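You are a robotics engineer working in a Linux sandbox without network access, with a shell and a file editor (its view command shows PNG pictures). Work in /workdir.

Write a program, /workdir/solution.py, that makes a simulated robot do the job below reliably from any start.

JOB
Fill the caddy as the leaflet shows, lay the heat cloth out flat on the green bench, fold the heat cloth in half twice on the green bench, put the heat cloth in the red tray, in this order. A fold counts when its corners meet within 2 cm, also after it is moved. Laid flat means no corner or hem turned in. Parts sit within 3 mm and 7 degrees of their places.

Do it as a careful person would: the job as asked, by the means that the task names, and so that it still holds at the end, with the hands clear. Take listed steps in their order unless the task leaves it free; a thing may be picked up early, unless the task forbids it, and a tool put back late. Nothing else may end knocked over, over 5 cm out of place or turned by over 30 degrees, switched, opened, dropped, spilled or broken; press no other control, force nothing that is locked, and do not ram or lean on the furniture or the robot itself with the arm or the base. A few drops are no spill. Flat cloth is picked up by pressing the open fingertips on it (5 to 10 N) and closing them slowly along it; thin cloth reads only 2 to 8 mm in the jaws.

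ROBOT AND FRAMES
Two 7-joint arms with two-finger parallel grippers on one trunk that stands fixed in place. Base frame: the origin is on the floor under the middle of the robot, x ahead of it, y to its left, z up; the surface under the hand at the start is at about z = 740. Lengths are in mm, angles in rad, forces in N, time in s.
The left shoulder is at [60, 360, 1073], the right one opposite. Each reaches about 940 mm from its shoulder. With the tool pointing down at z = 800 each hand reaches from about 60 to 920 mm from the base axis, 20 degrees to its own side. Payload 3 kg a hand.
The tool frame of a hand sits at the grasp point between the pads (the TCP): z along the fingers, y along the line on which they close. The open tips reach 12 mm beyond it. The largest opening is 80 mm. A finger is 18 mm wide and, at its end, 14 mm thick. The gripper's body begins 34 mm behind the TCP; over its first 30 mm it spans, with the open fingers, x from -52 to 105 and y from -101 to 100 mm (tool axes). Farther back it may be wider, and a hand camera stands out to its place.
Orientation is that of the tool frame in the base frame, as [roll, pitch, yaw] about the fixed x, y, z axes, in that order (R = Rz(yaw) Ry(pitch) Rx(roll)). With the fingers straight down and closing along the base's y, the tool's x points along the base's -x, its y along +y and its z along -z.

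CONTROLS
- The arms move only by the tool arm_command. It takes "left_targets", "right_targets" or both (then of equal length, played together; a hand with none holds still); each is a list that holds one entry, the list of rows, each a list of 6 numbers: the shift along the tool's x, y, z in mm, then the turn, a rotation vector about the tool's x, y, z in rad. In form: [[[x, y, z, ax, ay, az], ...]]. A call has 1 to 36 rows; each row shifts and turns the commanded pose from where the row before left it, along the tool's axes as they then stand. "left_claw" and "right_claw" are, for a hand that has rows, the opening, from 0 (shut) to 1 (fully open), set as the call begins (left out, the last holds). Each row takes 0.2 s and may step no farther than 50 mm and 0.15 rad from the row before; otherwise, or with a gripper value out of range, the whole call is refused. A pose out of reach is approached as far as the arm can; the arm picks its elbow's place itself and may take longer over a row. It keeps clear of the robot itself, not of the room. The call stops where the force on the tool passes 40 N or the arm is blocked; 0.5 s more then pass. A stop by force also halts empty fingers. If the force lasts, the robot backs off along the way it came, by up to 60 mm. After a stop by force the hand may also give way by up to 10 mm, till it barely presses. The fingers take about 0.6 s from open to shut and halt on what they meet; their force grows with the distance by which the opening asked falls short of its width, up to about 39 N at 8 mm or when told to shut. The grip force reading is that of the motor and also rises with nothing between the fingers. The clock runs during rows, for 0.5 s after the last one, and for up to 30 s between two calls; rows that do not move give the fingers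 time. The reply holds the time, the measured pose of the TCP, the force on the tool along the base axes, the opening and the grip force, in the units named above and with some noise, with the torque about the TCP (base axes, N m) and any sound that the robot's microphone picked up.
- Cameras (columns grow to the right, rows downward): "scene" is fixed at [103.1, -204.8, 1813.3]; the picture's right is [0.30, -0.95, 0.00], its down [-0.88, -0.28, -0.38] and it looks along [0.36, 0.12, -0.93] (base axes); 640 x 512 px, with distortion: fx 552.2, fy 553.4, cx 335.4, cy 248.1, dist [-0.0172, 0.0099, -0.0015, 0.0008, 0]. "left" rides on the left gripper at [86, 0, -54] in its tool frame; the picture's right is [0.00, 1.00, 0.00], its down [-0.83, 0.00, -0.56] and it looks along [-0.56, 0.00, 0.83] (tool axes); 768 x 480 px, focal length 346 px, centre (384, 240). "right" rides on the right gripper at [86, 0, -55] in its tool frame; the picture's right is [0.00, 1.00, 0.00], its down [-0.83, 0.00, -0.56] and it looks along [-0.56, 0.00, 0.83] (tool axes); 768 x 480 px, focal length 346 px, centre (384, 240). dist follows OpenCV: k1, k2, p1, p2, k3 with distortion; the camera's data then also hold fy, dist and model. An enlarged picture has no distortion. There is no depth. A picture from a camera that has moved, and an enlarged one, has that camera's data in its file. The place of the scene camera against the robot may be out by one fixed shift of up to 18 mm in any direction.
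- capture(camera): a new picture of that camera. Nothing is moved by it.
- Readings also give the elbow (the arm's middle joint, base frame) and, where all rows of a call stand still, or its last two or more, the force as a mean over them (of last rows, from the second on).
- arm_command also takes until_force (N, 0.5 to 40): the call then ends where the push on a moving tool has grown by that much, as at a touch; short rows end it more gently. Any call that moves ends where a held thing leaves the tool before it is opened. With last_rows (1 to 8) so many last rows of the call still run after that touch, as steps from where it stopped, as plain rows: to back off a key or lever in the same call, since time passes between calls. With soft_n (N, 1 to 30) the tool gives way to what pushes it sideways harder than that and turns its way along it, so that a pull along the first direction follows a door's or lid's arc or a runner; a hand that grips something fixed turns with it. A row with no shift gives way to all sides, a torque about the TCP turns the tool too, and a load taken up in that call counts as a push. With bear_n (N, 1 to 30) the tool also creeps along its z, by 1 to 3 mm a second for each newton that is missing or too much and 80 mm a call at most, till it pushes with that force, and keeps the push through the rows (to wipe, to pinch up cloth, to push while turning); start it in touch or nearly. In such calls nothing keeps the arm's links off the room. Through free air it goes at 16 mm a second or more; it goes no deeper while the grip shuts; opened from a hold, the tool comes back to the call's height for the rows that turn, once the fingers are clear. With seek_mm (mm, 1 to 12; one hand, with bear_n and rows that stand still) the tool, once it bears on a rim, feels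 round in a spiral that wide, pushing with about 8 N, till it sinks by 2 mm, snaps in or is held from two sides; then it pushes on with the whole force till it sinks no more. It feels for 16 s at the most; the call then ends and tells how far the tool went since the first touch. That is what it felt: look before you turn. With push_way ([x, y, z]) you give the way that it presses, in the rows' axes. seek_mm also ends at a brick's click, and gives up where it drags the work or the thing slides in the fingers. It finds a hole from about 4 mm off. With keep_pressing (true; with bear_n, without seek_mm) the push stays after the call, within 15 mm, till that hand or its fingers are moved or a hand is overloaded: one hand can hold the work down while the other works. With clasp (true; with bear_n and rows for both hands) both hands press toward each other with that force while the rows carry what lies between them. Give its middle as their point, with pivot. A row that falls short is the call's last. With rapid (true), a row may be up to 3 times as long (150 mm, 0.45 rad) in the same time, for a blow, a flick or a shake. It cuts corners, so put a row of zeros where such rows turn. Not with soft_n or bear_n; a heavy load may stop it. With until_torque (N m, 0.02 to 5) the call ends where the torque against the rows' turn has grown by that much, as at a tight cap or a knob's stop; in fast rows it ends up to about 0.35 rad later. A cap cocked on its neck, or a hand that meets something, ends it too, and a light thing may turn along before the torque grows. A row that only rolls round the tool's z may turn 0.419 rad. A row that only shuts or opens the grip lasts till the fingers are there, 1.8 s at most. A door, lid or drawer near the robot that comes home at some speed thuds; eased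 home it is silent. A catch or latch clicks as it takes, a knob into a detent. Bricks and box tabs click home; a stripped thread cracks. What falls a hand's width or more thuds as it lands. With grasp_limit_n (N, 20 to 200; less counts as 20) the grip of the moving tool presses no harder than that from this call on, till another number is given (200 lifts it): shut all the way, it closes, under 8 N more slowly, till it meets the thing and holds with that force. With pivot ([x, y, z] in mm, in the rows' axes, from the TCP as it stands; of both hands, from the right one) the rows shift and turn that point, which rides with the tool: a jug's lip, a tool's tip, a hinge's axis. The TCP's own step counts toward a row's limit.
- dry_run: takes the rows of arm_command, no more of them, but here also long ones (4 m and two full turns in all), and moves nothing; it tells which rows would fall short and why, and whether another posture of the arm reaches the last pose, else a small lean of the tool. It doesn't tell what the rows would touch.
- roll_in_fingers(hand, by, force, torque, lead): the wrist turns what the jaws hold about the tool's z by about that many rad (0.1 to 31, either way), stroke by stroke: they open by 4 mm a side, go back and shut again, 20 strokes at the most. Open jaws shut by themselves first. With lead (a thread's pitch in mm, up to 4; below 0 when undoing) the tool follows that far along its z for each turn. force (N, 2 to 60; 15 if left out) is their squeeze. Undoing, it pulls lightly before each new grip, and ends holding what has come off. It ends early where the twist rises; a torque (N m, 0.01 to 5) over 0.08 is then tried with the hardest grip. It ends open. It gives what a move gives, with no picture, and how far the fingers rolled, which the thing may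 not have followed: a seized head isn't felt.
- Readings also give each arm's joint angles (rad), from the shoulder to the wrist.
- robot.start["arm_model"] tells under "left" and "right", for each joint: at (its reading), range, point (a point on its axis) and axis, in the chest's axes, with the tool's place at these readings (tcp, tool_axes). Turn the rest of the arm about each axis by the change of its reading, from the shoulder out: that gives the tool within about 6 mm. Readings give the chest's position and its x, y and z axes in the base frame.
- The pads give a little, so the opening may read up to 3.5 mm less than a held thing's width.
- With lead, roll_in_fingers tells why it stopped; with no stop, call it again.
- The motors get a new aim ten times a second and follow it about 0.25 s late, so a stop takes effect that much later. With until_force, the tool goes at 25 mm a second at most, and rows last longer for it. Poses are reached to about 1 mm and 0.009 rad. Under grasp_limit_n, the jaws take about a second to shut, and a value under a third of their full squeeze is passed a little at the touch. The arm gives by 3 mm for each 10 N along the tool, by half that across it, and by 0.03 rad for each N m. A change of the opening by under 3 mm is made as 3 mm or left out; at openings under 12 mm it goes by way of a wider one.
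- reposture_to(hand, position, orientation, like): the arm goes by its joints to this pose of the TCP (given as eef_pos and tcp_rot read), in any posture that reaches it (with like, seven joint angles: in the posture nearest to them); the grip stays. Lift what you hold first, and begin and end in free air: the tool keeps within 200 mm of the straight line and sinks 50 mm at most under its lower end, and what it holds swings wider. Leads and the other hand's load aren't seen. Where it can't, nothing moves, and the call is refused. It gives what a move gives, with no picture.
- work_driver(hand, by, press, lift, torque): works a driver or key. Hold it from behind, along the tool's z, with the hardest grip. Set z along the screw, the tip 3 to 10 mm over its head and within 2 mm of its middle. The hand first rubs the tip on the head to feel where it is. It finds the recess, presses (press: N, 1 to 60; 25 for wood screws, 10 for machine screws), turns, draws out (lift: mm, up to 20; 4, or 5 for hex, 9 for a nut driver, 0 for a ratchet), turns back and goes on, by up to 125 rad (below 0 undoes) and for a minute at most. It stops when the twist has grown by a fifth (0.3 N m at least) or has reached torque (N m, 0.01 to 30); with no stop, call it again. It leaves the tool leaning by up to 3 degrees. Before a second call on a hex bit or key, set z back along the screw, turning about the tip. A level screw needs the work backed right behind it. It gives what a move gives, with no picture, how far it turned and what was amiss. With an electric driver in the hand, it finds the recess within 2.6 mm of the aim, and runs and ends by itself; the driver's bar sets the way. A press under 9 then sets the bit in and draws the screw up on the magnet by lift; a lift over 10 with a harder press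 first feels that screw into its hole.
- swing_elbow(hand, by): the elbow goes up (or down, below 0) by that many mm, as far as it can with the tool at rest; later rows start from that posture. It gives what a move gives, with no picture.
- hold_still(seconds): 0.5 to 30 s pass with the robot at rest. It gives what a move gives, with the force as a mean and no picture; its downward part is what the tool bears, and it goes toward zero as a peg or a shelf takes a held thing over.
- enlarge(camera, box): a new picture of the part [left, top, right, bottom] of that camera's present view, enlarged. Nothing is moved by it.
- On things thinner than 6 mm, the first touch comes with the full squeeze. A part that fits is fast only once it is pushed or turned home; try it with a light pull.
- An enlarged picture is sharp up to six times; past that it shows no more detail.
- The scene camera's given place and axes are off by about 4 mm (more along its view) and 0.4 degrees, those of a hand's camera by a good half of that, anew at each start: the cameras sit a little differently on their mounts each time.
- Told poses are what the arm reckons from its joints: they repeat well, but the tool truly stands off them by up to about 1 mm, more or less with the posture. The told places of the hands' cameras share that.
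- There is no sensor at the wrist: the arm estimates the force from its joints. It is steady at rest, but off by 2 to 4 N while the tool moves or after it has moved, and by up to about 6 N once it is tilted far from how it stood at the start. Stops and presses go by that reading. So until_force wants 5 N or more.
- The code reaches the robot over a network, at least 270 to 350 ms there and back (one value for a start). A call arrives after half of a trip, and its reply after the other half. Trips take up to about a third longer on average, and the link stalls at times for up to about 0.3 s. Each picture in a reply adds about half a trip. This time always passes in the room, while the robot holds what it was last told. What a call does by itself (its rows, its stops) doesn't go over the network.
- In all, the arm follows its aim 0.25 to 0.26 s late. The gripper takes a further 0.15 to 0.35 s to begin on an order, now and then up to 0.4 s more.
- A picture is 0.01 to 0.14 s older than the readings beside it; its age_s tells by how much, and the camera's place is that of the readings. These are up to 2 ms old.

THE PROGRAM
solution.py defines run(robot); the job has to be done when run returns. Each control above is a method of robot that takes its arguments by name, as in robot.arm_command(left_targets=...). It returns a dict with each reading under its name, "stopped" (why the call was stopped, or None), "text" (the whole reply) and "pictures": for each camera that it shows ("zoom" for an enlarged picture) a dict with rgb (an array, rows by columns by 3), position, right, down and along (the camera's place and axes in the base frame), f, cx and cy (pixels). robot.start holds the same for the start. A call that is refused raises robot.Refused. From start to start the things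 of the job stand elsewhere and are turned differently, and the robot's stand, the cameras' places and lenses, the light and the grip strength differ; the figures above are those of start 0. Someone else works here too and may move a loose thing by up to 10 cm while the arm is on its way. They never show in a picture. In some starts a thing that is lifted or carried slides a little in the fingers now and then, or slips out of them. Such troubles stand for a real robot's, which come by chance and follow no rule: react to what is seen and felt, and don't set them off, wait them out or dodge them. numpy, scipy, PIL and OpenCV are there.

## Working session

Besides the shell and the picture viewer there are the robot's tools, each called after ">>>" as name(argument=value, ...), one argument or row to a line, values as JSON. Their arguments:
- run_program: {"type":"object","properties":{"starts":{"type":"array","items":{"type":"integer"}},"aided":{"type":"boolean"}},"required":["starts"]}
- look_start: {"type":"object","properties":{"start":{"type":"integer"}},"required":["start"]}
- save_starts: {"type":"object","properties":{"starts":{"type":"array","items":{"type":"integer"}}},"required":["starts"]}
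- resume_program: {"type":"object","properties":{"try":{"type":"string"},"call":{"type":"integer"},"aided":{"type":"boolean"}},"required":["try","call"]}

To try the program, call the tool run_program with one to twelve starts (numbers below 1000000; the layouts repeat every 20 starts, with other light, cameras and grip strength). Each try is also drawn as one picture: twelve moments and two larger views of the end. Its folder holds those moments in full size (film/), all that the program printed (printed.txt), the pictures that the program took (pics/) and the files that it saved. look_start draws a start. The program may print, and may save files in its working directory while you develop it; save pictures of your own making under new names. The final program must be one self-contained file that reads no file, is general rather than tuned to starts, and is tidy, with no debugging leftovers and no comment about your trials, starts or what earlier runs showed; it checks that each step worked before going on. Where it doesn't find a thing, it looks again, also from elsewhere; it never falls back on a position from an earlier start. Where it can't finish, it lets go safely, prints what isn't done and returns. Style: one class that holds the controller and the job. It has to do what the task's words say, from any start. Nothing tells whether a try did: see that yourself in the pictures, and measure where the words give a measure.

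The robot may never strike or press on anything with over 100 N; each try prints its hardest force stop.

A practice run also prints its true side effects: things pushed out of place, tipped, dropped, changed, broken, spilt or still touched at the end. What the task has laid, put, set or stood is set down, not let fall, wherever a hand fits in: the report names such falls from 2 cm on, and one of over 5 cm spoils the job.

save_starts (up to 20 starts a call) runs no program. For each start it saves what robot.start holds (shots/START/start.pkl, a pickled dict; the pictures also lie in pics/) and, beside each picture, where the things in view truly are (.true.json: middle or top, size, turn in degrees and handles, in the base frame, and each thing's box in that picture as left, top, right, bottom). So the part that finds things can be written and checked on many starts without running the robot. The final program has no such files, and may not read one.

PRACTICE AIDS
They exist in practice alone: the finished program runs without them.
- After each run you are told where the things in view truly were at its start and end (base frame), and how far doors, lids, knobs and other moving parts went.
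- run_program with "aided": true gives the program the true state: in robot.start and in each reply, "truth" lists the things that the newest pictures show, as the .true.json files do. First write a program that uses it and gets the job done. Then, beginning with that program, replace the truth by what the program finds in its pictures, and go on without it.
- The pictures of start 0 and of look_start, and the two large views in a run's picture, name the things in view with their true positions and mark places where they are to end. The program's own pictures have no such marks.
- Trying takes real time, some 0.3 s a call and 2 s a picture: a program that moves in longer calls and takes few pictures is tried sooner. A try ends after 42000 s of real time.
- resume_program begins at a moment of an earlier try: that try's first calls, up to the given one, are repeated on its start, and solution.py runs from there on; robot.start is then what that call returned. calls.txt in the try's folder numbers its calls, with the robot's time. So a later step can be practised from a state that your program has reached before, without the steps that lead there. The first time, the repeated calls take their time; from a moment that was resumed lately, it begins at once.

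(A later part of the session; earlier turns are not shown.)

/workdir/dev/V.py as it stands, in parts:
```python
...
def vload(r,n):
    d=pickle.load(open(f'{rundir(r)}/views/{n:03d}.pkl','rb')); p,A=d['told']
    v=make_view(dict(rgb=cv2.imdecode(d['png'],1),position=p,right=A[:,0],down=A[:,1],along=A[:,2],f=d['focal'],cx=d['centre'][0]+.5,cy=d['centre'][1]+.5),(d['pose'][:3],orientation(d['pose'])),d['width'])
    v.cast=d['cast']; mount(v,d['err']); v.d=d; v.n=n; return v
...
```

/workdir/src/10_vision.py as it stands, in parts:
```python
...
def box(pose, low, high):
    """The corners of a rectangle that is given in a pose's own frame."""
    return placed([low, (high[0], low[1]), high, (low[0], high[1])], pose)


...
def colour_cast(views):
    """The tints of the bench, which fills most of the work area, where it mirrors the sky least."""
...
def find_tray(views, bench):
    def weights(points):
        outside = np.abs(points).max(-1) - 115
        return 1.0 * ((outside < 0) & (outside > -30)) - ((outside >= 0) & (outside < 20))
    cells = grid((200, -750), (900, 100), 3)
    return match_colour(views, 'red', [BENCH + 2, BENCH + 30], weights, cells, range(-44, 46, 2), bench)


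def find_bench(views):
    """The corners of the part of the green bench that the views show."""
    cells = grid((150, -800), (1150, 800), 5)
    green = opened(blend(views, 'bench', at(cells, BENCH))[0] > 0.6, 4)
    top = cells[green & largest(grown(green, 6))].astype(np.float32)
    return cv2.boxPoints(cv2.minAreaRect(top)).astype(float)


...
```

```bash
cd /workdir && grep -hE "^\[[0-9]+\] (stack|ragged|FOLDED 165)" runs/144_start*/log.txt | cut -c1-170 | head -90
```

```text
[641] ragged 58 [368.  52.] 158 3.45
[644] ragged 59 [ 497. -258.] -111 10.65
[715] stack (160, 1) 45 [-30   0  13   0] [ 1  0 -5 -2] [2 0 0 5] 43 43 4.2
[721] ragged 60 [ 469. -107.] 110 23.93
[758] stack (160, 0) 45 [-27   0  13  -1] [ 1  0 -7 -2] [6 3 0 5] 42 41 3.9
[764] ragged 61 [ 469. -107.] 110 23.2
[816] stack (160, 1) 45 [-19   0  18  11] [-1  0 -8 -6] [2 6 0 5] 38 38 3.9
[822] ragged 62 [ 469. -107.] 110 24.2
[851] FOLDED 165.0 False [134. 172. 181. 196.] [9.0] ([[0, 0, 3], [-31, 6, 5], [-37, 7, 0], [-18, 8, 6]], [38])
[861] ragged 72 [411. 108.] 140 4.33
[865] ragged 73 [ 439. -228.] -130 2.38
[936] stack (160, 1) 45 [ -4   0   1 -15] [ 7  0 -6 20] [ 0  1 13 10] 30 30 3.4
[942] ragged 74 [476.  46.] 110 27.92
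[980] stack (160, 0) 45 [-2  0  4 -3] [  2   0 -14  -1] [ 6  6 19 24] 22 18 3.4
[986] ragged 75 [476.  46.] 110 17.14
[1033] stack (160, 1) 45 [-3  0  4 -3] [  4   0 -14  -3] [ 7  6 15 19] 20 18 3.3
[1039] ragged 76 [476.  46.] 110 17.35
[1072] FOLDED 165.0 True [167. 170. 178. 179.] [17.0] ([[0, 0, 17], [-9, -8, 14], [-1, 2, 6], [2, 4, 6]], [18])
[1118] FOLDED 165.0 True [166. 170. 177. 180.] [15.0] ([[0, 0, 14], [-8, -7, 11], [0, 2, 4], [3, 3, 4]], [16])
[1123] ragged 83 [417.  75.] 118 16.78
[1211] FOLDED 165.0 True [166. 167. 178. 180.] [19.0] ([[0, 0, 18], [-7, 6, 15], [2, 1, 9], [4, -5, 9]], [17])
[1216] ragged 89 [ 543. -270.] 37 15.39
[1076] ragged 79 [414.  -0.] 145 6.46
[1080] ragged 80 [ 477. -331.] -124 6.72
[1152] stack (160, 1) 45 [32  0 14 15] [-7  0  2 -4] [0 5 2 5] 33 33 4.4
[1158] ragged 81 [476. -83.] 110 24.86
[1196] stack (160, 0) 45 [28  0 10 12] [-8  0  1 -7] [0 6 2 4] 30 29 4.1
[1202] ragged 82 [476. -83.] 110 27.63
[1250] stack (160, 1) 45 [-19   0  15   3] [  8   0  -7 -12] [0 9 1 6] 38 38 3.7
[1256] ragged 83 [476. -83.] 110 31.99
[1287] FOLDED 165.0 False [146. 162. 175. 179.] [15.0] ([[0, 0, 0], [-30, -9, 6], [-39, -1, 1], [-22, 0, 9]], [39])
[986] ragged 73 [405.  99.] 135 4.37
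[990] ragged 74 [ 412. -239.] -133 3.96
[1059] stack (160, 1) 45 [ 7  0  1 -1] [-2  0  2  2] [2 2 4 6] 10 9 3.0
[1064] ragged 75 [481.  -5.] 110 13.72
[1103] stack (160, 0) 45 [15  0 14 12] [ -8   0 -10  -9] [0 2 2 9] 17 17 2.7
[1108] ragged 76 [481.  -5.] 110 20.82
[1156] stack (160, 1) 45 [10  0 18  6] [ -4   0 -18  -9] [ 1  1  0 11] 26 26 3.0
[1162] ragged 77 [481.  -5.] 110 27.72
[1195] FOLDED 165.0 False [166. 167. 175. 186.] [13.850006103515625] ([[0, 0, 1], [-23, -11, 0], [-8, -6, 10], [-11, 0, 1]], [26])
[723] ragged 64 [ 612. -270.] -21 6.35
[727] ragged 65 [475.  37.] 69 5.06
[797] stack (160, 1) 45 [ 4  0 11  4] [-7  0 -4 -7] [0 0 2 8] 12 12 5.5
[803] ragged 66 [ 469. -101.] 115 13.18
[841] stack (160, 0) 45 [ 8  0 12  5] [-14   0  -6  -8] [2 0 4 8] 16 16 3.1
[847] ragged 67 [ 469. -101.] 115 27.01
[904] stack (160, 1) 45 [10  0 14  5] [-8  0 -7 -8] [ 4  3  6 10] 16 16 4.7
[909] ragged 68 [ 469. -101.] 115 32.04
[940] FOLDED 165.0 True [162. 164. 174. 180.] [15.0] ([[0, 0, 5], [16, 2, 1], [4, -3, 3], [8, -4, 9]], [17])
[988] FOLDED 165.0 True [162. 164. 174. 179.] [15.0] ([[0, 0, 4], [16, 1, 1], [4, -3, 2], [7, -5, 9]], [16])
[993] ragged 75 [473. -32.] 103 21.64
[1093] FOLDED 165.0 False [161. 164. 172. 183.] [19.0] ([[0, 0, 11], [8, -16, 14], [13, -22, 6], [-5, -8, 19]], [26])
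[694] ragged 58 [302. -52.] 155 2.48
[698] ragged 59 [618.  58.] 64 5.61
[780] stack (160, 1) 45 [-3  0  6 -7] [11  0 -6 16] [1 2 3 8] 27 26 3.4
[786] ragged 60 [464.  -2.] 115 20.22
[823] stack (160, 0) 45 [ -5   0   6 -12] [  9   0 -10  19] [1 2 6 9] 34 34 3.4
[829] ragged 61 [464.  -2.] 115 27.96
[877] stack (160, 1) 45 [ -8   0   4 -18] [10  0 -9 21] [3 3 8 8] 37 37 3.1
[883] ragged 62 [464.  -2.] 115 31.24
[917] FOLDED 165.0 False [163. 165. 182. 191.] [9.0] ([[0, 0, 5], [-31, -23, 7], [-23, -16, 2], [-12, -10, 3]], [39])
[940] ragged 73 [371.  55.] 157 11.59
[943] ragged 74 [ 494. -257.] -113 2.95
[812] ragged 69 [ 405. -233.] -135 9.78
[816] ragged 70 [406. 100.] 135 6.32
[874] stack (160, 0) 45 [-14   0   7   6] [ 8  0 -4 -2] [0 7 5 7] 25 24 3.7
[880] ragged 71 [476.  -2.] 110 28.95
[927] stack (160, 1) 45 [-20   0  14  10] [ 10   0 -13 -10] [1 8 2 4] 41 41 3.1
[932] ragged 72 [476.  -2.] 110 5.69
[970] stack (160, 0) 45 [-25   0  15   8] [ 12   0 -11  -7] [3 7 3 5] 46 46 3.1
[976] ragged 73 [476.  -2.] 110 11.23
[1007] FOLDED 165.0 False [153. 163. 173. 175.] [11.0] ([[0, 0, 2], [-42, -5, 5], [-48, -7, 3], [-31, -1, 7]], [49])
[630] ragged 52 [ 617. -291.] -21 5.22
[633] ragged 53 [475.  19.] 70 8.42
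[692] stack (160, 0) 45 [-11   0  22  16] [ 1  0 -5 -9] [0 0 0 4] 34 34 4.2
[697] ragged 54 [ 469. -107.] 115 0.48
[750] stack (160, 1) 45 [-35   0  15   9] [-4  0 -1 -5] [0 1 1 3] 50 50 3.8
[756] ragged 55 [ 469. -107.] 115 0.25
[795] stack (160, 0) 45 [-24   0  20  18] [-3  0 -3 -6] [1 4 0 2] 45 45 3.6
[801] ragged 56 [ 469. -107.] 115 0.26
[833] FOLDED 165.0 False [139. 160. 172. 193.] [11.0] ([[0, 0, 0], [20, -2, 4], [43, -11, 1], [1, -3, 2]], [44])
[776] ragged 64 [305. -50.] 155 4.2
[779] ragged 65 [620.  64.] 65 4.27
[835] stack (160, 0) 45 [  4   0  -1 -16] [ 3  0 13 21] [0 2 5 3] 27 27 3.7
[841] ragged 66 [460.  -8.] 120 27.18
[892] stack (160, 1) 45 [  1   0  -3 -11] [ 5  0 13 18] [1 3 9 9] 22 21 3.5
[898] ragged 67 [460.  -8.] 120 15.6
[936] stack (160, 0) 45 [10  0  1 -6] [ 0  0  9 15] [1 2 6 8] 23 22 3.3
[941] ragged 68 [460.  -8.] 120 22.04
[976] FOLDED 165.0 False [165. 167. 171. 185.] [9.0] ([[0, 0, 7], [-10, -5, 5], [-10, -13, 2], [-20, -13, 1]], [25])
```

```bash
cd /workdir && tail -30 runs/144_start263/log.txt | cut -c1-420; cat runs/144_start263/printed.txt | tail -5; ls runs/144_start263; head -5 runs/144_start263/calls.txt
```

```text
[1055] taut 306.9 [(2.7, ([0.8, 1.6, 0.2])), (2.5, ([ 1.7,  0.4, -1. ]))]
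[1055] lay 1 147 380 0
[1065] laid [2.7, 2.5]
[1088] cloth (([576.29, -42.71]), (0.6800677226813591))
[1088] flaws False [(([695.,  53.]), 146, 11, 12, 'T', 0), (([690., -17.]), 125, 17, 17, 'T', 0), (([695.,  63.]), 103, 11, 12, 'T', 0), (([ 683., -254.]), 5, 27, 25, 'T', 0), (([554., 138.]), 21, 23, 21, 'T', 0), (([519., 106.]), 13, 6, 7, '', 0), (([ 473., -149.]), 13, 8, 6, '', 0), (([ 404., -105.]), 6, 10, 11, 'T', 0)]
[1102] STEP 12 [[695.0, -232.0, 761.0], [406.0, -103.0, 747.0], [587.0, 157.0, 750.0], [548.0, 55.0, 742.0]] {'left': (([ 529.,   95.,  753., -125.,    0.,    2.]), 39), 'right': (([ 421., -101.,  753.,   59.,    0.,   -2.]), 39)}
[1102] kinds {'left': 'hem', 'right': 'corner'}
[1110] grip ('stopped in row 1 (left hand): the held thing left the tool; the commanded pose is now the measured one', [('left', ([529.1,  94.2, 753.3]), ([2. , 0.5, 1.4]), 15.2), ('right', ([ 421.5, -101.8,  753. ]), ([ 1.2, -0.9,  2. ]), 16.0)])
[1117] pinch [('left', (756.8), 5.5, 6.1), ('right', (756.8), 3.2, 17.2)]
[1121] pinch [('left', (757.3), 1.7, 41.3)]
[1129] taut 231.8 [(1.7, ([ 1.9, -2.4, -0.4])), (2.1, ([1.6, 2. , 0.2]))]
[1129] lay -1 147 380 0
[1141] laid [1.7, 2.1]
[1163] cloth (([530.43, -44.76]), (1.0378070477502295))
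[1173] cloth (([530.32, -44.98]), (1.0398157713498624))
[1173] flaws True [(([ 353., -197.]), 4, 9, 12, '', 0)]
[1181] swing left [-12.0, 577.1, 1307.0]
[1183] swung [-58.9, 441.1, 1365.8]
[1189] STEP 13 [[684.0, -223.0, 741.0], [354.0, -192.0, 745.0], [381.0, 131.0, 743.0], [708.0, 109.0, 745.0]] {'right': (([ 378., -173.,  757.,   44.,    0.,    0.]), 0), 'left': (([ 500.,  -54.,  752., -136.,    0.,    0.]), 0)}
[1202] rubstop None
[1210] rubbed ([[684, -223, 741], [353, -192, 744], [381, 131, 743], [708, 109, 745]], [324, 328, 332, 333, 465, 466])
[1235] tray [ 743. -750.   34.] [ 437. -336.    0.] 0
[1240] move (['stopped in row 19 (right hand): the force on the tool passed its limit at 40 N (the readings are from after the stop); the commanded pose is now the measured one'], [('right', ([ 650., -618.,  994.,   95.,    8.,    0.]), ([ 694., -677.,  830.,  124.,    0.,    0.]))])
[1245] reset_posture 
[1248] move (['stopped in row 12 (right hand): the force on the tool passed its limit at 77 N (the readings are from after the stop); the commanded pose is now the measured one'], [('right', ([ 598., -547., 1019.,   74.,    0.,    0.]), ([ 694., -677.,  830.,  124.,    0.,    0.]))])
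[1251] reset_posture 
[1255] reset_posture 
[1258] move (['stopped in row 12 (right hand): the force on the tool passed its limit at 52 N (the readings are from after the stop); the commanded pose is now the measured one'], [('right', ([ 599., -547., 1020.,   73.,    0.,    0.]), ([ 694., -677.,  830.,  124.,    0.,    0.]))])
[1258] UNFINISHED the right hand cannot get to [ 694. -677.  830.]
[1258] end
calls.txt
film
film.png
log.txt
pics
printed.txt
solution.py
state.pkl
steps
views
1 1.2 s hold_still
2 1.5 s capture
3 1.9 s capture
4 4.9 s arm_command
5 7.9 s arm_command
```

```bash
cd /workdir && sed -n 1,260p src/10_vision.py
```

```text
"""Fill the stringer caddy, spread the heat cloth, fold it twice and put it in the red tray.

Lengths are in mm and angles in degrees, in the robot's base frame, unless said otherwise.
"""
import re
from contextlib import suppress
from itertools import combinations, islice, product
from types import SimpleNamespace as Record

import cv2
import numpy as np
from scipy.ndimage import binary_fill_holes, map_coordinates, minimum_filter1d
from scipy.optimize import least_squares
from scipy.spatial import KDTree
from scipy.spatial.transform import Rotation

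BENCH = 740.0
UP = np.array([0.0, 0.0, 1.0])

# The caddy in its own frame: x along the rows, y toward the row of tubes.
CADDY_HALF = (85.0, 55.0)
CADDY_TOP = BENCH + 34
HOLE_FLOOR = BENCH + 8
TUBE_HOLES = [(-63.0, 28.0), (-21.0, 28.0), (21.0, 28.0), (63.0, 28.0)]
DOTS = [(x, 7.0) for x, _ in TUBE_HOLES]
CANDLE_HOLES = [(-60.0, -28.0), (-20.0, -28.0)]
BLOCK_HOLE = (19.0, -28.0)
GLUE_HOLE = (60.0, -28.0)
HOLE_RADII = [11.9] * 4 + [9.7, 9.7, 14.0, 14.9]
TUBE_COLOURS = ('red', 'black', 'blue', 'green')

# Per kind of part: the band of heights that shows its colour, and the heights to grip it at.
TUBE = Record(radius=11.1, height=114.0, band=(101.5, 113.2), grips=(90, 100, 108), square=False)
PARTS = {
    **{colour: TUBE for colour in TUBE_COLOURS},
    'candle': Record(radius=9.0, height=85.0, band=(0.0, 74.8), grips=(58, 65, 72), square=False),
    'block': Record(radius=12.8, height=50.0, band=(0.3, 49.6), grips=(43, 46, 50), square=True),
    'glue': Record(radius=13.8, height=88.0, band=(0.0, 62.0), grips=(57, 61, 65), square=False),
}

# Ranges of log(red/green), log(blue/green) and log(green), each relative to the bench's own.
COLOURS = {
    'red': ((0.7, 9), (-0.17, 0.5), (-9, 9)),
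    'black': ((0.02, 0.4), (0.05, 0.48), (-9, -0.15)),
    'blue': ((-0.5, 0.15), (0.48, 9), (-9, 9)),
    'green': ((-9, 0.02), (-9, -0.27), (-9, 9)),
    'candle': ((0.06, 0.36), (0.01, 0.38), (-0.6, 9)),
    'block': ((0.14, 0.45), (-0.25, 0.2), (-0.85, 9)),
    'glue': ((-9, -0.05), (0.38, 9), (-9, 9)),
    'wood': ((0.35, 0.75), (-0.42, -0.07), (-0.4, 9)),
    'paper': ((0.12, 0.38), (0.0, 0.28), (-0.45, 9)),
    'cloth': ((0.14, 0.62), (-0.35, 0.3), (-9, 9)),
    'bench': ((-0.22, 0.1), (-0.15, 0.27), (-9, 9)),
}
PALE = ('block', 'candle', 'cloth', 'paper')  # these turn white in strong light


# ---------------------------------------------------------------- geometry

def heading(angle):
    """Level unit vector(s) at the given angle from the x axis."""
    a = np.radians(angle)
    return np.stack([np.cos(a), np.sin(a)], -1)


def bearing(vector):
    return np.degrees(np.arctan2(vector[1], vector[0]))


def wrap(angle, period=360):
    return (angle + period / 2) % period - period / 2


def norm(vector):
    return np.linalg.norm(vector, axis=-1)


def unit(vector):
    return vector / np.maximum(norm(vector), 1e-9)[..., None]


def across(vector):
    """The level vector turned a quarter turn to the left."""
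    return np.stack([-vector[..., 1], vector[..., 0]], -1)


def turned(points, angle):
    points = np.asarray(points, float)
    cos, sin = heading(angle)
    return points * cos + across(points) * sin


def placed(points, pose):
    """Points of a thing's own frame in the base frame, for its pose (x, y, angle)."""
    return turned(points, pose[2]) + np.asarray(pose[:2])


def at(points, height):
    points = np.asarray(points, float)[..., :2]
    return np.concatenate([points, np.broadcast_to(height, points.shape[:-1])[..., None]], -1)


def ring(radius, count=32, square=False):
    """Points on a circle or on a square (radius: a half side or two), and their outward normals."""
    if not square:
        normals = heading(np.arange(count) * 360 / count)
        return normals * radius, normals
    normals = np.repeat(heading(np.arange(4) * 90), count // 4, 0)
    along = np.tile(np.linspace(-0.85, 0.85, count // 4), 4)[:, None]
    return (normals + across(normals) * along) * radius, normals


def box(pose, low, high):
    """The corners of a rectangle that is given in a pose's own frame."""
    return placed([low, (high[0], low[1]), high, (low[0], high[1])], pose)


def gap(corners, points):
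    """How far points lie outside a convex polygon, by its sides; negative inside."""
    normals = unit(across(np.roll(corners, -1, 0) - corners))
    normals *= np.sign(((corners - corners.mean(0)) * normals).sum(1))[:, None]
    return (points[..., :2] @ normals.T - (corners * normals).sum(1)).max(-1)


def grid(low, high, step):
    xs, ys = np.arange(low[0], high[0], step), np.arange(low[1], high[1], step)
    return np.stack(np.meshgrid(xs, ys, indexing='ij'), -1).astype(float)


# ---------------------------------------------------------------- pictures

def tints(rgb):
    """Per pixel: log(red/green), log(blue/green) and log(green)."""
    log = np.log(cv2.GaussianBlur(rgb, (0, 0), 0.8) + 6)
    return np.dstack([log[..., 0] - log[..., 1], log[..., 2] - log[..., 1], log[..., 1]])


def make_view(picture, tool, opening):
    """A picture with its camera, and a mask of the pixels that the hand's own fingers leave free."""
    rgb = picture['rgb'].astype(np.float32)
    axes = np.stack([picture['right'], picture['down'], picture['along']], 1).astype(float)
    view = Record(rgb=rgb, tints=tints(rgb), told=(np.array(picture['position'], float), axes),
                  focal=picture['f'], centre=np.array([picture['cx'], picture['cy']]) - 0.5,
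                  free=np.ones(rgb.shape[:2], np.float32), cast=None, maps={})
    mount(view, np.zeros(6))
    section = [(-3, 15), (17, 15), (17, -7), (29, -23), (29, -40), (8, -40), (-3, -7)]
    for side in (-1, 1):
        finger = [(x, side * (opening / 2 + y), z) for x in (-13, 13) for y, z in section]
        hide(view, tool[0] + tool[1].apply(finger))
    return view


def hide(view, points):
    """Leave the part of a picture that a convex thing covers out of all measuring."""
    if ((points - view.position) @ view.axes[:, 2]).min() > 5:
        cv2.fillConvexPoly(view.free, cv2.convexHull(project(view, points).astype(np.int32)), 0)


def mount(view, error):
    """Set the camera's place from the told one and its mounting error (shift in mm, turn in rad)."""
    position, axes = view.told
    view.position = position + axes @ error[:3]
    view.axes = axes @ Rotation.from_rotvec(error[3:]).as_matrix()


def project(view, points):
    local = (points - view.position) @ view.axes
    return view.centre + view.focal * local[..., :2] / np.maximum(local[..., 2:], 1.0)


def unproject(view, pixels, height):
    """Where the rays through the pixels meet the level plane at that height."""
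    rays = at((pixels - view.centre) / view.focal, 1.0) @ view.axes.T
    reach = (height - view.position[2]) / np.minimum(rays[..., 2], -1e-3)
    return view.position[:2] + rays[..., :2] * reach[..., None]


def sample(view, image, points):
    """The image's values at points of the room; zero outside the picture."""
    pixels = project(view, points).astype(np.float32).reshape(-1, 2)
    padded = np.concatenate([pixels, np.zeros((-len(pixels) % 1024, 2), np.float32)])
    values = cv2.remap(image, padded.reshape(-1, 1024, 2), None, cv2.INTER_LINEAR)
    return values.reshape(len(padded), -1)[:len(pixels)].reshape(points.shape[:-1] + image.shape[2:])


def colour_cast(views):
    """The tints of the bench, which fills most of the work area, where it mirrors the sky least."""
    area = at(grid((380, -250), (700, 500), 6), BENCH)
    seen = np.concatenate([sample(v, v.tints, area)[sample(v, v.free, area) > 0.99] for v in views])
    rough = np.median(seen[seen[:, 0] < np.percentile(seen[:, 0], 40)], 0)
    seen = seen[(np.abs(seen - rough) < (0.15, 0.3, 9)).all(1)]
    return np.median(seen[seen[:, 1] < np.percentile(seen[:, 1], 30)], 0)


def coloured(view, name):
    """Per pixel, from 0 to 1, how well it has the named colour."""
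    if name not in view.maps:
        low, high = np.array(COLOURS[name]).T
        relative = view.tints - view.cast
        inside = np.minimum(relative - low, high - relative) / (0.06, 0.06, 0.2) + 0.5
        red, green, blue = np.moveaxis(view.rgb, -1, 0)
        glare = (green > 249) & (red >= blue if name == 'green' else (red > 249) & (name in PALE))
        view.maps[name] = np.clip(inside.min(-1), glare, 1).astype(np.float32)
    return view.maps[name]


def blend(views, name, points):
    """The mean match with a colour at the points over the views, and how many views see them."""
    seen = [sample(v, v.free, points) for v in views]
    total = sum(sample(v, coloured(v, name), points) * s for v, s in zip(views, seen))
    return total / np.maximum(sum(seen), 0.5), sum(seen)


def grown(mask, radius):
    """A mask grown by a radius in cells, or shrunk where that is negative."""
    if radius < 0:
        return ~grown(~mask, -radius)
    return cv2.distanceTransform(np.uint8(~mask), cv2.DIST_L2, cv2.DIST_MASK_PRECISE) <= radius


def opened(mask, radius):
    return grown(grown(mask, -radius), radius)


def largest(mask):
    """The largest connected part of a mask."""
    count, labels, stats, _ = cv2.connectedComponentsWithStats(np.uint8(mask))
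    return labels == 1 + stats[1:, cv2.CC_STAT_AREA].argmax() if count > 1 else mask


def match_pattern(cells, maps, pattern, angles):
    """The pose at which a level pattern best fits maps of the cells, and that fit from 0 to 1.

    For points of its own frame, the pattern gives one set of weights, for or against, for each map.
    """
    step = cells[1, 0, 0] - cells[0, 0, 0]
    count = int(230 / step)
    patch = grid((-count, -count), (count + 1, count + 1), 1) * step
    best = (None, -1.0)
    for angle in angles:
        scores = 1
        for values, weights in zip(maps, pattern(turned(patch, -angle))):
            kernel = (weights / np.abs(weights).sum()).astype(np.float32)
            scores *= 0.5 + cv2.filter2D(np.float32(values - 0.5), -1, kernel, borderType=cv2.BORDER_CONSTANT)
        if scores.max() > best[1]:
            best = (np.append(cells.reshape(-1, 2)[scores.argmax()], angle), float(scores.max()))
    return best


def match_colour(views, name, heights, weights, cells, angles, bench):
    """The pose on the bench at which a level pattern of weights best fits a colour seen at all heights."""
    blends = [blend(views, name, at(cells, height)) for height in heights]
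    colour = np.min([np.where(seen > 0.5, match, 0.5) for match, seen in blends], 0) * (gap(bench, cells) < -10)
    return match_pattern(cells, [colour], lambda points: [weights(points)], angles)[0]


def find_edges(view, points, normals, reach, darker=False):
    """Along each level normal, the offset of the strongest edge within reach, and its strength."""
    pixel = np.median(norm(points - view.position)) / view.focal
    step = max(pixel / 2, reach / 24)
```

```bash
cd /workdir && cat dev/V.py; ls runs/144_start263/views | tail -3; python dev/V.py 144_start263 -2: 2>&1 | tail -3
```

```text
import sys,glob,pickle,time,os
sys.path.insert(0,'/workdir/dev')
for _f in sorted(glob.glob('/workdir/src/[123]*.py')): exec(open(_f).read())
np.set_printoptions(precision=2,suppress=True,linewidth=200)
def rundir(r): return sorted(glob.glob(f'/workdir/runs/{r}'))[-1] if glob.glob(f'/workdir/runs/{r}') else sorted(glob.glob(f'/workdir/runs/{r}*'))[-1]
def vload(r,n):
    d=pickle.load(open(f'{rundir(r)}/views/{n:03d}.pkl','rb')); p,A=d['told']
    v=make_view(dict(rgb=cv2.imdecode(d['png'],1),position=p,right=A[:,0],down=A[:,1],along=A[:,2],f=d['focal'],cx=d['centre'][0]+.5,cy=d['centre'][1]+.5),(d['pose'][:3],orientation(d['pose'])),d['width'])
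    v.cast=d['cast']; mount(v,d['err']); v.d=d; v.n=n; return v
def nviews(r): return len(glob.glob(f'{rundir(r)}/views/*.pkl'))
def sheet(ims,cols,W,name='/workdir/v/m.png'):
    ims=[cv2.resize(np.clip(i,0,255).astype(np.uint8),(W,int(i.shape[0]*W/i.shape[1])),interpolation=cv2.INTER_AREA) for i in ims]; H=max(i.shape[0] for i in ims)
    M=np.zeros((H*((len(ims)+cols-1)//cols),W*cols,3),np.uint8)
    for k,i in enumerate(ims): M[k//cols*H:k//cols*H+i.shape[0],k%cols*W:(k%cols+1)*W]=i if i.ndim==3 else i[...,None]
    cv2.imwrite(name,M[:,:,::-1])
def dots(im,px,col=(255,255,0),r=1):
    for p in np.reshape(px,(-1,2)): cv2.circle(im,(int(round(p[0])),int(round(p[1]))),r,col,-1)
    return im
def caption(im,t,s=0.9):
    im=np.ascontiguousarray(np.clip(im,0,255).astype(np.uint8)); cv2.putText(im,str(t),(5,int(28*s)),0,s,(255,255,0),2); return im
if __name__=='__main__':
    r=sys.argv[1]; ns=eval(f'list(range(1,{nviews(r)}+1))[{sys.argv[2]}]') if ':' in sys.argv[2] else [int(a) for a in sys.argv[2:]]
    V=[vload(r,n) for n in ns]; sheet([caption(v.rgb,f"{v.n} t{v.d['t']:.0f}") for v in V],int(os.environ.get('C',3)),int(os.environ.get('W',480)))
081.pkl
082.pkl
083.pkl
```

View /workdir/v/m.png

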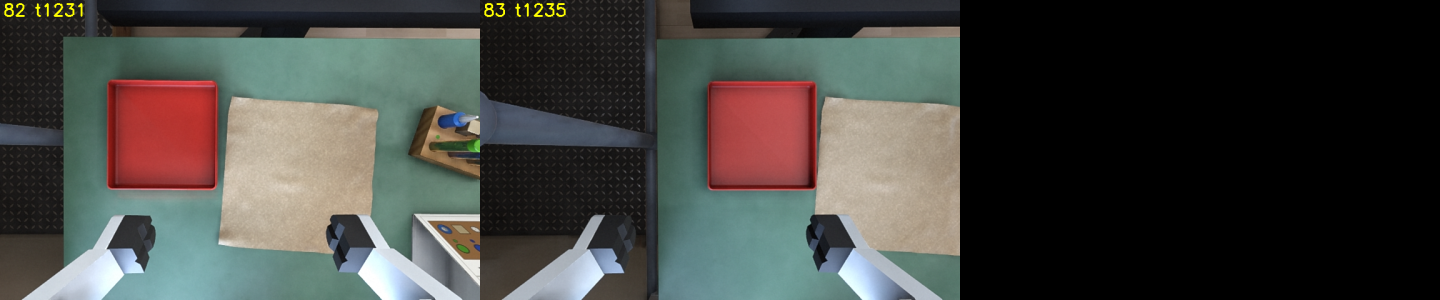

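```bash
cd /workdir && grep -n -A22 "^def find_bench" src/10_vision.py; grep -n -A16 "^def find_tray" src/10_vision.py; grep -n "find_tray\|find_bench" src/*.py; grep -n -A45 "^def tray_points" src/20_hand.py | head -30
```

```text
490:def find_bench(views):
491-    """The corners of the part of the green bench that the views show."""
492-    cells = grid((150, -800), (1150, 800), 5)
493-    green = opened(blend(views, 'bench', at(cells, BENCH))[0] > 0.6, 4)
494-    top = cells[green & largest(grown(green, 6))].astype(np.float32)
495-    return cv2.boxPoints(cv2.minAreaRect(top)).astype(float)
496-
497-
498-def heap(views, cells):
499-    """The cells that the cloth covers: its colour, over more room than any part takes."""
500-    step = cells[1, 0, 0] - cells[0, 0, 0]
501-    return grown(opened(blend(views, 'cloth', at(cells, BENCH + 10))[0] > 0.5, 24 / step), 12 / step)
482:def find_tray(views, bench):
483-    def weights(points):
484-        outside = np.abs(points).max(-1) - 115
485-        return 1.0 * ((outside < 0) & (outside > -30)) - ((outside >= 0) & (outside < 20))
486-    cells = grid((200, -750), (900, 100), 3)
487-    return match_colour(views, 'red', [BENCH + 2, BENCH + 30], weights, cells, range(-44, 46, 2), bench)
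488-
489-
490-def find_bench(views):
491-    """The corners of the part of the green bench that the views show."""
492-    cells = grid((150, -800), (1150, 800), 5)
493-    green = opened(blend(views, 'bench', at(cells, BENCH))[0] > 0.6, 4)
494-    top = cells[green & largest(grown(green, 6))].astype(np.float32)
495-    return cv2.boxPoints(cv2.minAreaRect(top)).astype(float)
496-
497-
498-def heap(views, cells):
src/10_vision.py:482:def find_tray(views, bench):
src/10_vision.py:490:def find_bench(views):
src/50_caddy.py:11:        self.bench = find_bench(views)
src/50_caddy.py:13:        self.tray = find_tray(views, self.bench)
src/60_cloth.py:21:        self.tray = find_tray(views, find_bench(views))
104:def tray_points(pose):
105-    return at(placed(ring(115, 80, square=True)[0], pose), BENCH + 30)
106-
107-
108-def grip_options(name, pose, height, pitch, shift, opening, points):
109-    """The tool poses within reach that hold a standing part, with the room that each leaves."""
110-    yaws = pose[2] + np.arange(-450, 451, 90 if PARTS[name].square else 5)
111-    poses = np.column_stack([at(pose[:2] + heading(yaws) * shift, height), yaws, 0 * yaws + pitch, 0 * yaws])
112-    strains = np.maximum(strain('left', poses), strain('left', poses + (0, 0, 70, 0, 0, 0)))
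113-    poses, strains = poses[strains < 0], strains[strains < 0]
114-    room = clearance(poses, opening, points[norm(points[:, :2] - pose[:2]) < 230]) if len(poses) else strains
115-    return poses, room, 0.02 * np.maximum(strains + 30, 0)
116-
117-
118-def plan_transfers(name, start, goal, floor, points):
119-    """Ways to take a part from one pose to another, best first.
120-
121-    The hand keeps its lean, so that the part stays upright. A deep grip holds best; where neighbours
122-    leave no room for it, it is higher or off centre, or ends a little above the floor of the hole.
123-    """
124-    part = PARTS[name]
125-    shifts, drops = ((0, -4, 4), (0, 6, 12, 16) if floor > BENCH else (0,)) if part.square else ((0,), (0,))
126-    plans = []
127-    for grip, pitch, shift, drop in product(part.grips, range(-30, 31, 10), shifts, drops):
128-        base = 0.15 * (grip - part.grips[0]) + max(0.04 * pitch, -0.08 * pitch) + 0.2 * abs(shift) + 0.13 * drop
129-        if len(plans) >= 8 and base > sorted(plan.cost for plan in plans)[7]:
130-            continue
131-        picks, pick_room, pick_cost = grip_options(name, start, BENCH + grip, pitch, shift,
132-                                                   2 * part.radius + 14, points)
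133-        places, room, cost = grip_options(name, goal, floor + drop + grip, pitch, shift, 2 * part.radius + 3, points)
```

```bash
cd /workdir && python - <<'E'
import sys; sys.path.insert(0,'dev')
from V import *
V=[vload('144_start263',n) for n in (82,83)]
print(find_bench(V).round(), find_tray(V, box((220,0,0),(0,-800),(690,200))))
print(V[0].d['known']['bench'])
E
for r in 107 113 123 132 133 140 144; do for d in runs/${r}_start*; do grep -hE "FOLDED 165" $d/log.txt | sed -E "s/^\[[0-9]+\] FOLDED 165.0 //; s/\(\[\[.*\]\], \[([0-9]+)\]\)/D \1/; s/$/ ${d#runs/}/" ; done; done | grep " D " | sed -E 's/(.*) D ([0-9]+) (.*)/\2 \1 \3/' | sort -n | cut -c1-80 | awk '$1<40' | paste - - | column -t -s$'\t'
```

```text
[[ 215. -570.]
 [ 810. -570.]
 [ 810.  365.]
 [ 215.  365.]] [ 440. -342.    0.]
[[ 215. -570.]
 [ 915. -570.]
 [ 915.  650.]
 [ 215.  650.]]bash: column: command not found
```

```bash
cd /workdir && python - <<'E'
import sys; sys.path.insert(0,'dev')
from V import *
V=[vload('144_start263',n) for n in (82,83)]
print(V[0].cast, colour_cast(V))
E
for r in 107 113 123 132 133 140 144; do for d in runs/${r}_start*; do grep -hE "FOLDED 165" $d/log.txt | sed -E "s/^\[[0-9]+\] FOLDED 165.0 //; s/\(\[\[.*\]\], \[([0-9]+)\]\)/D \1/; s/$/ ${d#runs/}/; s/_start/:/; s/\. / /g; s/\.[0-9]*\]/]/g" ; done; done | grep " D " | sed -E 's/(.*) D ([0-9]+) (.*)/\2 \1 \3/' | sort -n | cut -c1-80 | awk '$1<40' | paste - - 
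```

```text
[-0.25 -0.11  4.75] [ 0.08 -0.13  5.16]
5 True [168 169 170 172] [5] 133:257	5 [163.07 167.17 168.88 169] [4.39 4.94 0.79 6] [19.0, 21.0, 6.0, 8] 113:189
6 True [167 169 169 171] [5] 133:257	7 True [165 169 170 171] [6] 123:208
7 [165.09 168.04 171.03 171] [1.55 4.72 5.55 0] [19.0, 19.0, 13.0, 14] 113:191	7 [168.51 169.17 169.24 171] [3.76 2.81 1.56 4] [21.0, 19.0, 10.0, 12] 113:189
8 True [165 166 171 172] [6] 123:209	8 True [166 167 170 171] [4] 123:209
8 True [168 168 169 173] [7] 132:221	9 True [167 169 170 170] [4] 133:242
10 False [166 167 170 170] [12] 132:226	10 True [168 171 171 173] [7] 133:242
10 [163.85 169.51 171.47 173] [3.5  8.01 1.45 7] [12.0, 15.0, 11.0, 10] 113:192	11 True [164 167 170 173] [6] 123:205
11 True [165 170 174 176] [6] 123:208	11 True [166 170 171 171] [3] 123:205
11 [164.98 166.94 168.05 174.7 ] [3.03 4.11 1.63 6] [12.5, 17.0, 8.0, 8] 113:191	11 [166.17 169.99 170.75 172] [5.76 5.73 1.47 6.2 ] [19.0, 19.0, 7.0, 14] 113:19
12 [166.59 167.54 170.51 172] [3.77 2.66 0.74 4  ] [23.0, 21.0, 10.5, 17] 113:19	14 True [166 168 171 176] [7] 133:258
15 False [162 167 175 178] [9] 133:240	15 True [166 169 172 174] [7] 133:258
15 [163.58 165.89 168.66 170] [3.84 7.61 3.89 1] [17.0, 25.0, 12.0, 13] 107:184	15 [166.03 168   169.02 174] [ 2.72 10.4   5.78  1] [15.0, 31.0, 13.0, 11] 107:1
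16 False [159 166 179 179] [11] 123:213	16 True [162 164 174 179] [15] 144:253
16 True [166 170 177 180] [15] 144:243	17 True [162 164 174 180] [15] 144:253
17 True [166 167 178 180] [19] 144:243	17 [164.98 165.55 173.68 175] [4.22 7.17 6.62 2] [15.0, 19.0, 15.0, 12] 107:176
18 True [167 170 178 179] [17] 144:243	19 False [162 167 173 176] [12] 133:240
19 [164.98 169.73 170.55 174] [4.6  1.37 5.34 7.1 ] [21.0, 17.0, 15.0, 13] 107:1	20 [157.6  162.67 175.78 179] [14.73  3.89  3.86  4] [19.0, 14.0, 17.0, 13] 107:
20 [164.48 164.86 174.94 181] [ 4.27  1.23  4.89 11] [17.0, 13.0, 13.0, 11] 107:	21 [163.12 165.35 176.71 177] [ 5.2   9.8  10    3] [14.0, 21.0, 9.0, 19] 107:17
21 [163.73 168.7  172.21 184] [11.37  1.55  4.18 15.5 ] [10.0, 13.0, 19.0, 9] 10	22 True [168 170 173 175] [4] 133:259
22 [163   164.38 176.42 181] [4.67 3.91 5.23 7] [17.0, 13.0, 17.0, 5] 107:179	23 False [160 163 177 180] [15] 123:213
23 [162.73 164.74 166.42 169] [3.47 6.19 2.25 5] [14.0, 11.0, 19.0, 5] 113:187	23 [165   166.05 171.12 172] [0.97 5.19 5.6  2] [15.0, 19.0, 10.0, 10] 113:187
24 True [164 166 170 170] [5] 123:213	24 True [165 166 168 168] [9] 132:230
24 [156.82 167.83 170.43 181] [6.02 3.03 3.03 9] [17.0, 21.0, 15.0, 9] 107:174	25 False [164 166 172 178] [13] 123:203
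25 False [165 167 171 185] [9] 144:275	25 [154.86 169.89 172.81 187] [14.23  4.26  8.79 14] [21.0, 21.0, 15.0, 6] 107:1
25 [165.68 167.02 177.99 181] [ 7.38  2.51  5.23 17] [29.0, 11.0, 11.0, 5] 107:1	26 False [161 164 172 183] [19] 144:253
26 False [166 167 175 186] [13] 144:250	26 [156.79 168.08 177.08 184] [ 6.95 14.96 10.49  1] [21.0, 27.0, 14.0, 21] 107:
27 [167.07 167.77 176.92 184] [ 2.36  7.76  4.66 21] [15.0, 21.0, 9.0, 8] 113:19	28 False [165 167 175 187] [21] 123:204
28 True [161 167 169 170] [6] 133:259	29 False [146 155 171 173] [19.0, 19] 140:275
29 False [161 169 173 178] [18] 123:215	30 False [ 82 141 172 190] [6.0, 15] 140:250
31 False [159 165 170 170] [9] 123:207	33 False [165 168 169 174] [13] 123:204
35 [156.22 171.66 173.77 174] [ 3.04 11.38  2.72 15] [23.0, 10.0, 19.0, 5] 113:2	36 [143.56 164.9  173.78 184] [ 6.49 12.04  5.76 19] [9.0, 10.0, 17.0, 7] 113:19
37 False [163 164 184 185] [30] 123:201	38 False [134 172 181 196] [9] 144:240
38 False [166 167 173 180] [16] 133:244	39 False [146 162 175 179] [15] 144:247
39 False [163 165 182 191] [9] 144:255	
```

```bash
cd /workdir && for x in 133_start259 113_start187 123_start213 132_start230 123_start207 123_start204 123_start203 123_start215 133_start240; do echo $x; grep -hE "^\[[0-9]+\] (stack|quartered|FOLDED)" runs/$x/log.txt | awk '{k=$2; if (k=="stack") last=$0; else {if (last) print last; last=""; if (k=="FOLDED") print}}' | cut -c1-150; done
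```

```text
133_start259
[972] FOLDED 330.0 True [168. 170. 336. 339.] [6. 2.] ('', [10, 16])
[1039] stack bent [  2   0  -3 -10] [-18   0  -1  -4] [ 0  1  3 19] 27 4.9 
[1060] FOLDED 165.0 True [161. 167. 169. 170.] [6.] ([[0, 0, 0], [-19, -6, 19], [-17, 3, 3], [-18, 6, 1]], [28])
[1154] FOLDED 165.0 True [168. 170. 173. 175.] [4.] ([[0, 0, 4], [-7, -5, 24], [0, 4, 8], [-1, 8, 7]], [22])
113_start187
[705] FOLDED 330.0 [165.42 167.07 330.36 344.34] [1.59 2.97 7.43 3.67] [7.0, 5.0, 7.0, 4.0] ('', [6, 20])
[762] stack bent [  1   0   6 -11] [-8  0  1 -4] [ 0  2  3 18] 23 3.5 
[814] FOLDED 165.0 [162.73 164.74 166.42 169.85] [3.47 6.19 2.25 5.54] [14.0, 11.0, 19.0, 5.0] ([[0, 0, 3], [6, -2, 2], [2, -10, 0], [14, -11, 18]], [
[888] FOLDED 165.0 [165.   166.05 171.12 172.48] [0.97 5.19 5.6  2.02] [15.0, 19.0, 10.0, 10.0] ([[0, 0, 6], [2, -7, 6], [-5, -7, 4], [-8, -15, 22]], 
123_start213
[665] FOLDED 330.0 True [167. 169. 336. 341.] [2. 7.] ('', [10, 17])
[735] stack bent [ -2   0   3 -10] [-8  0  5 -1] [ 7  9 12 28] 24 3.6 
[756] FOLDED 165.0 True [164. 166. 170. 170.] [5.] ([[0, 0, 12], [1, -7, 9], [-1, -15, 7], [12, -10, 27]], [24])
[833] FOLDED 165.0 False [160. 163. 177. 180.] [15.] ([[0, 0, 5], [0, -5, 4], [10, -19, 6], [-5, -15, 22]], [23])
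[1844] FOLDED 330.0 True [168. 170. 336. 341.] [6. 5.] ('', [3, 9])
[1913] stack bent [1 0 8 7] [  0   0 -11  -5] [ 6  8  0 11] 16 3.3 
[1936] FOLDED 165.0 False [159. 166. 179. 179.] [11.] ([[0, 0, 8], [0, 0, 6], [-8, -2, 12], [-12, -7, 1]], [16])
132_start230
[681] FOLDED 330.0 True [169. 169. 334. 336.] [5. 4.] ('', [5, 10])
[756] stack bent [-19   0   0  -7] [12  0 -1  2] [10  4  5  9] 24 5.4 
[779] FOLDED 165.0 True [165. 166. 168. 168.] [9.] ([[0, 0, 9], [-14, -4, 8], [-23, -4, 5], [-21, -2, 4]], [24])
123_start207
[683] FOLDED 330.0 True [169. 170. 337. 341.] [3. 7.] ('', [4, 10])
[754] stack bent [ 12   0  -3 -10] [-12   0   4   5] [0 9 8 7] 29 3.5 
[776] FOLDED 165.0 False [159. 165. 170. 170.] [9.] ([[0, 0, 0], [30, 8, 5], [22, 10, 6], [18, 9, 8]], [31])
123_start204
[620] FOLDED 330.0 True [169. 170. 340. 340.] [3. 9.] ('', [7, 12])
[681] stack bent [  2   0  -5 -24] [-9  0  5 12] [4 5 5 0] 34 3.2 
[709] FOLDED 165.0 False [165. 168. 169. 174.] [13.] ([[0, 0, 2], [32, 7, 0], [12, 9, 5], [5, 7, 4]], [33])
[1581] FOLDED 330.0 True [167. 168. 335. 341.] [4. 9.] ('', [7, 11])
[1644] stack bent [ 9  0 13 -9] [-3  0 -6 12] [0 1 0 3] 28 3.2 
[1666] FOLDED 165.0 False [165. 167. 175. 187.] [21.] ([[0, 0, 1], [-9, 2, 0], [14, 7, 2], [-13, 2, 0]], [28])
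123_start203
[1122] FOLDED 330.0 True [168. 169. 332. 341.] [4. 6.] ('', [6, 35])
[1192] stack bent [-5  0 -6  1] [  3   0 -20   4] [2 4 3 9] 25 3.4 
[1216] FOLDED 165.0 False [164. 166. 172. 178.] [13.] ([[0, 0, 4], [-6, -2, 3], [-5, 1, 10], [14, -14, 3]], [25])
123_start215
[706] FOLDED 330.0 True [169. 169. 336. 338.] [3. 8.] ('', [6, 6])
[775] stack bent [25  0 13 11] [-14   0   3   5] [2 1 3 3] 29 3.1 
[799] FOLDED 165.0 False [161. 169. 173. 178.] [18.] ([[0, 0, 3], [23, 5, 2], [0, -12, 1], [2, 1, 3]], [29])
133_start240
[601] FOLDED 330.0 True [168. 169. 337. 340.] [3. 5.] ('', [3, 4])
[680] stack bent [-9  0  4 -1] [ 3  0 -6 -6] [0 2 3 4] 16 5.2 
[705] FOLDED 165.0 False [162. 167. 175. 178.] [9.] ([[0, 0, 0], [-10, -6, 5], [-14, -3, 3], [-8, 1, 3]], [15])
[1250] FOLDED 330.0 True [169. 171. 338. 339.] [4. 4.] ('', [6, 6])
[1330] stack bent [-3  0  5  3] [ 3  0 -3 -1] [ 0  3 13 17] 18 5.2 
[1352] FOLDED 165.0 False [162. 167. 173. 176.] [12.] ([[0, 0, 18], [6, 2, 0], [2, 1, 3], [-4, 0, 15]], [19])
```

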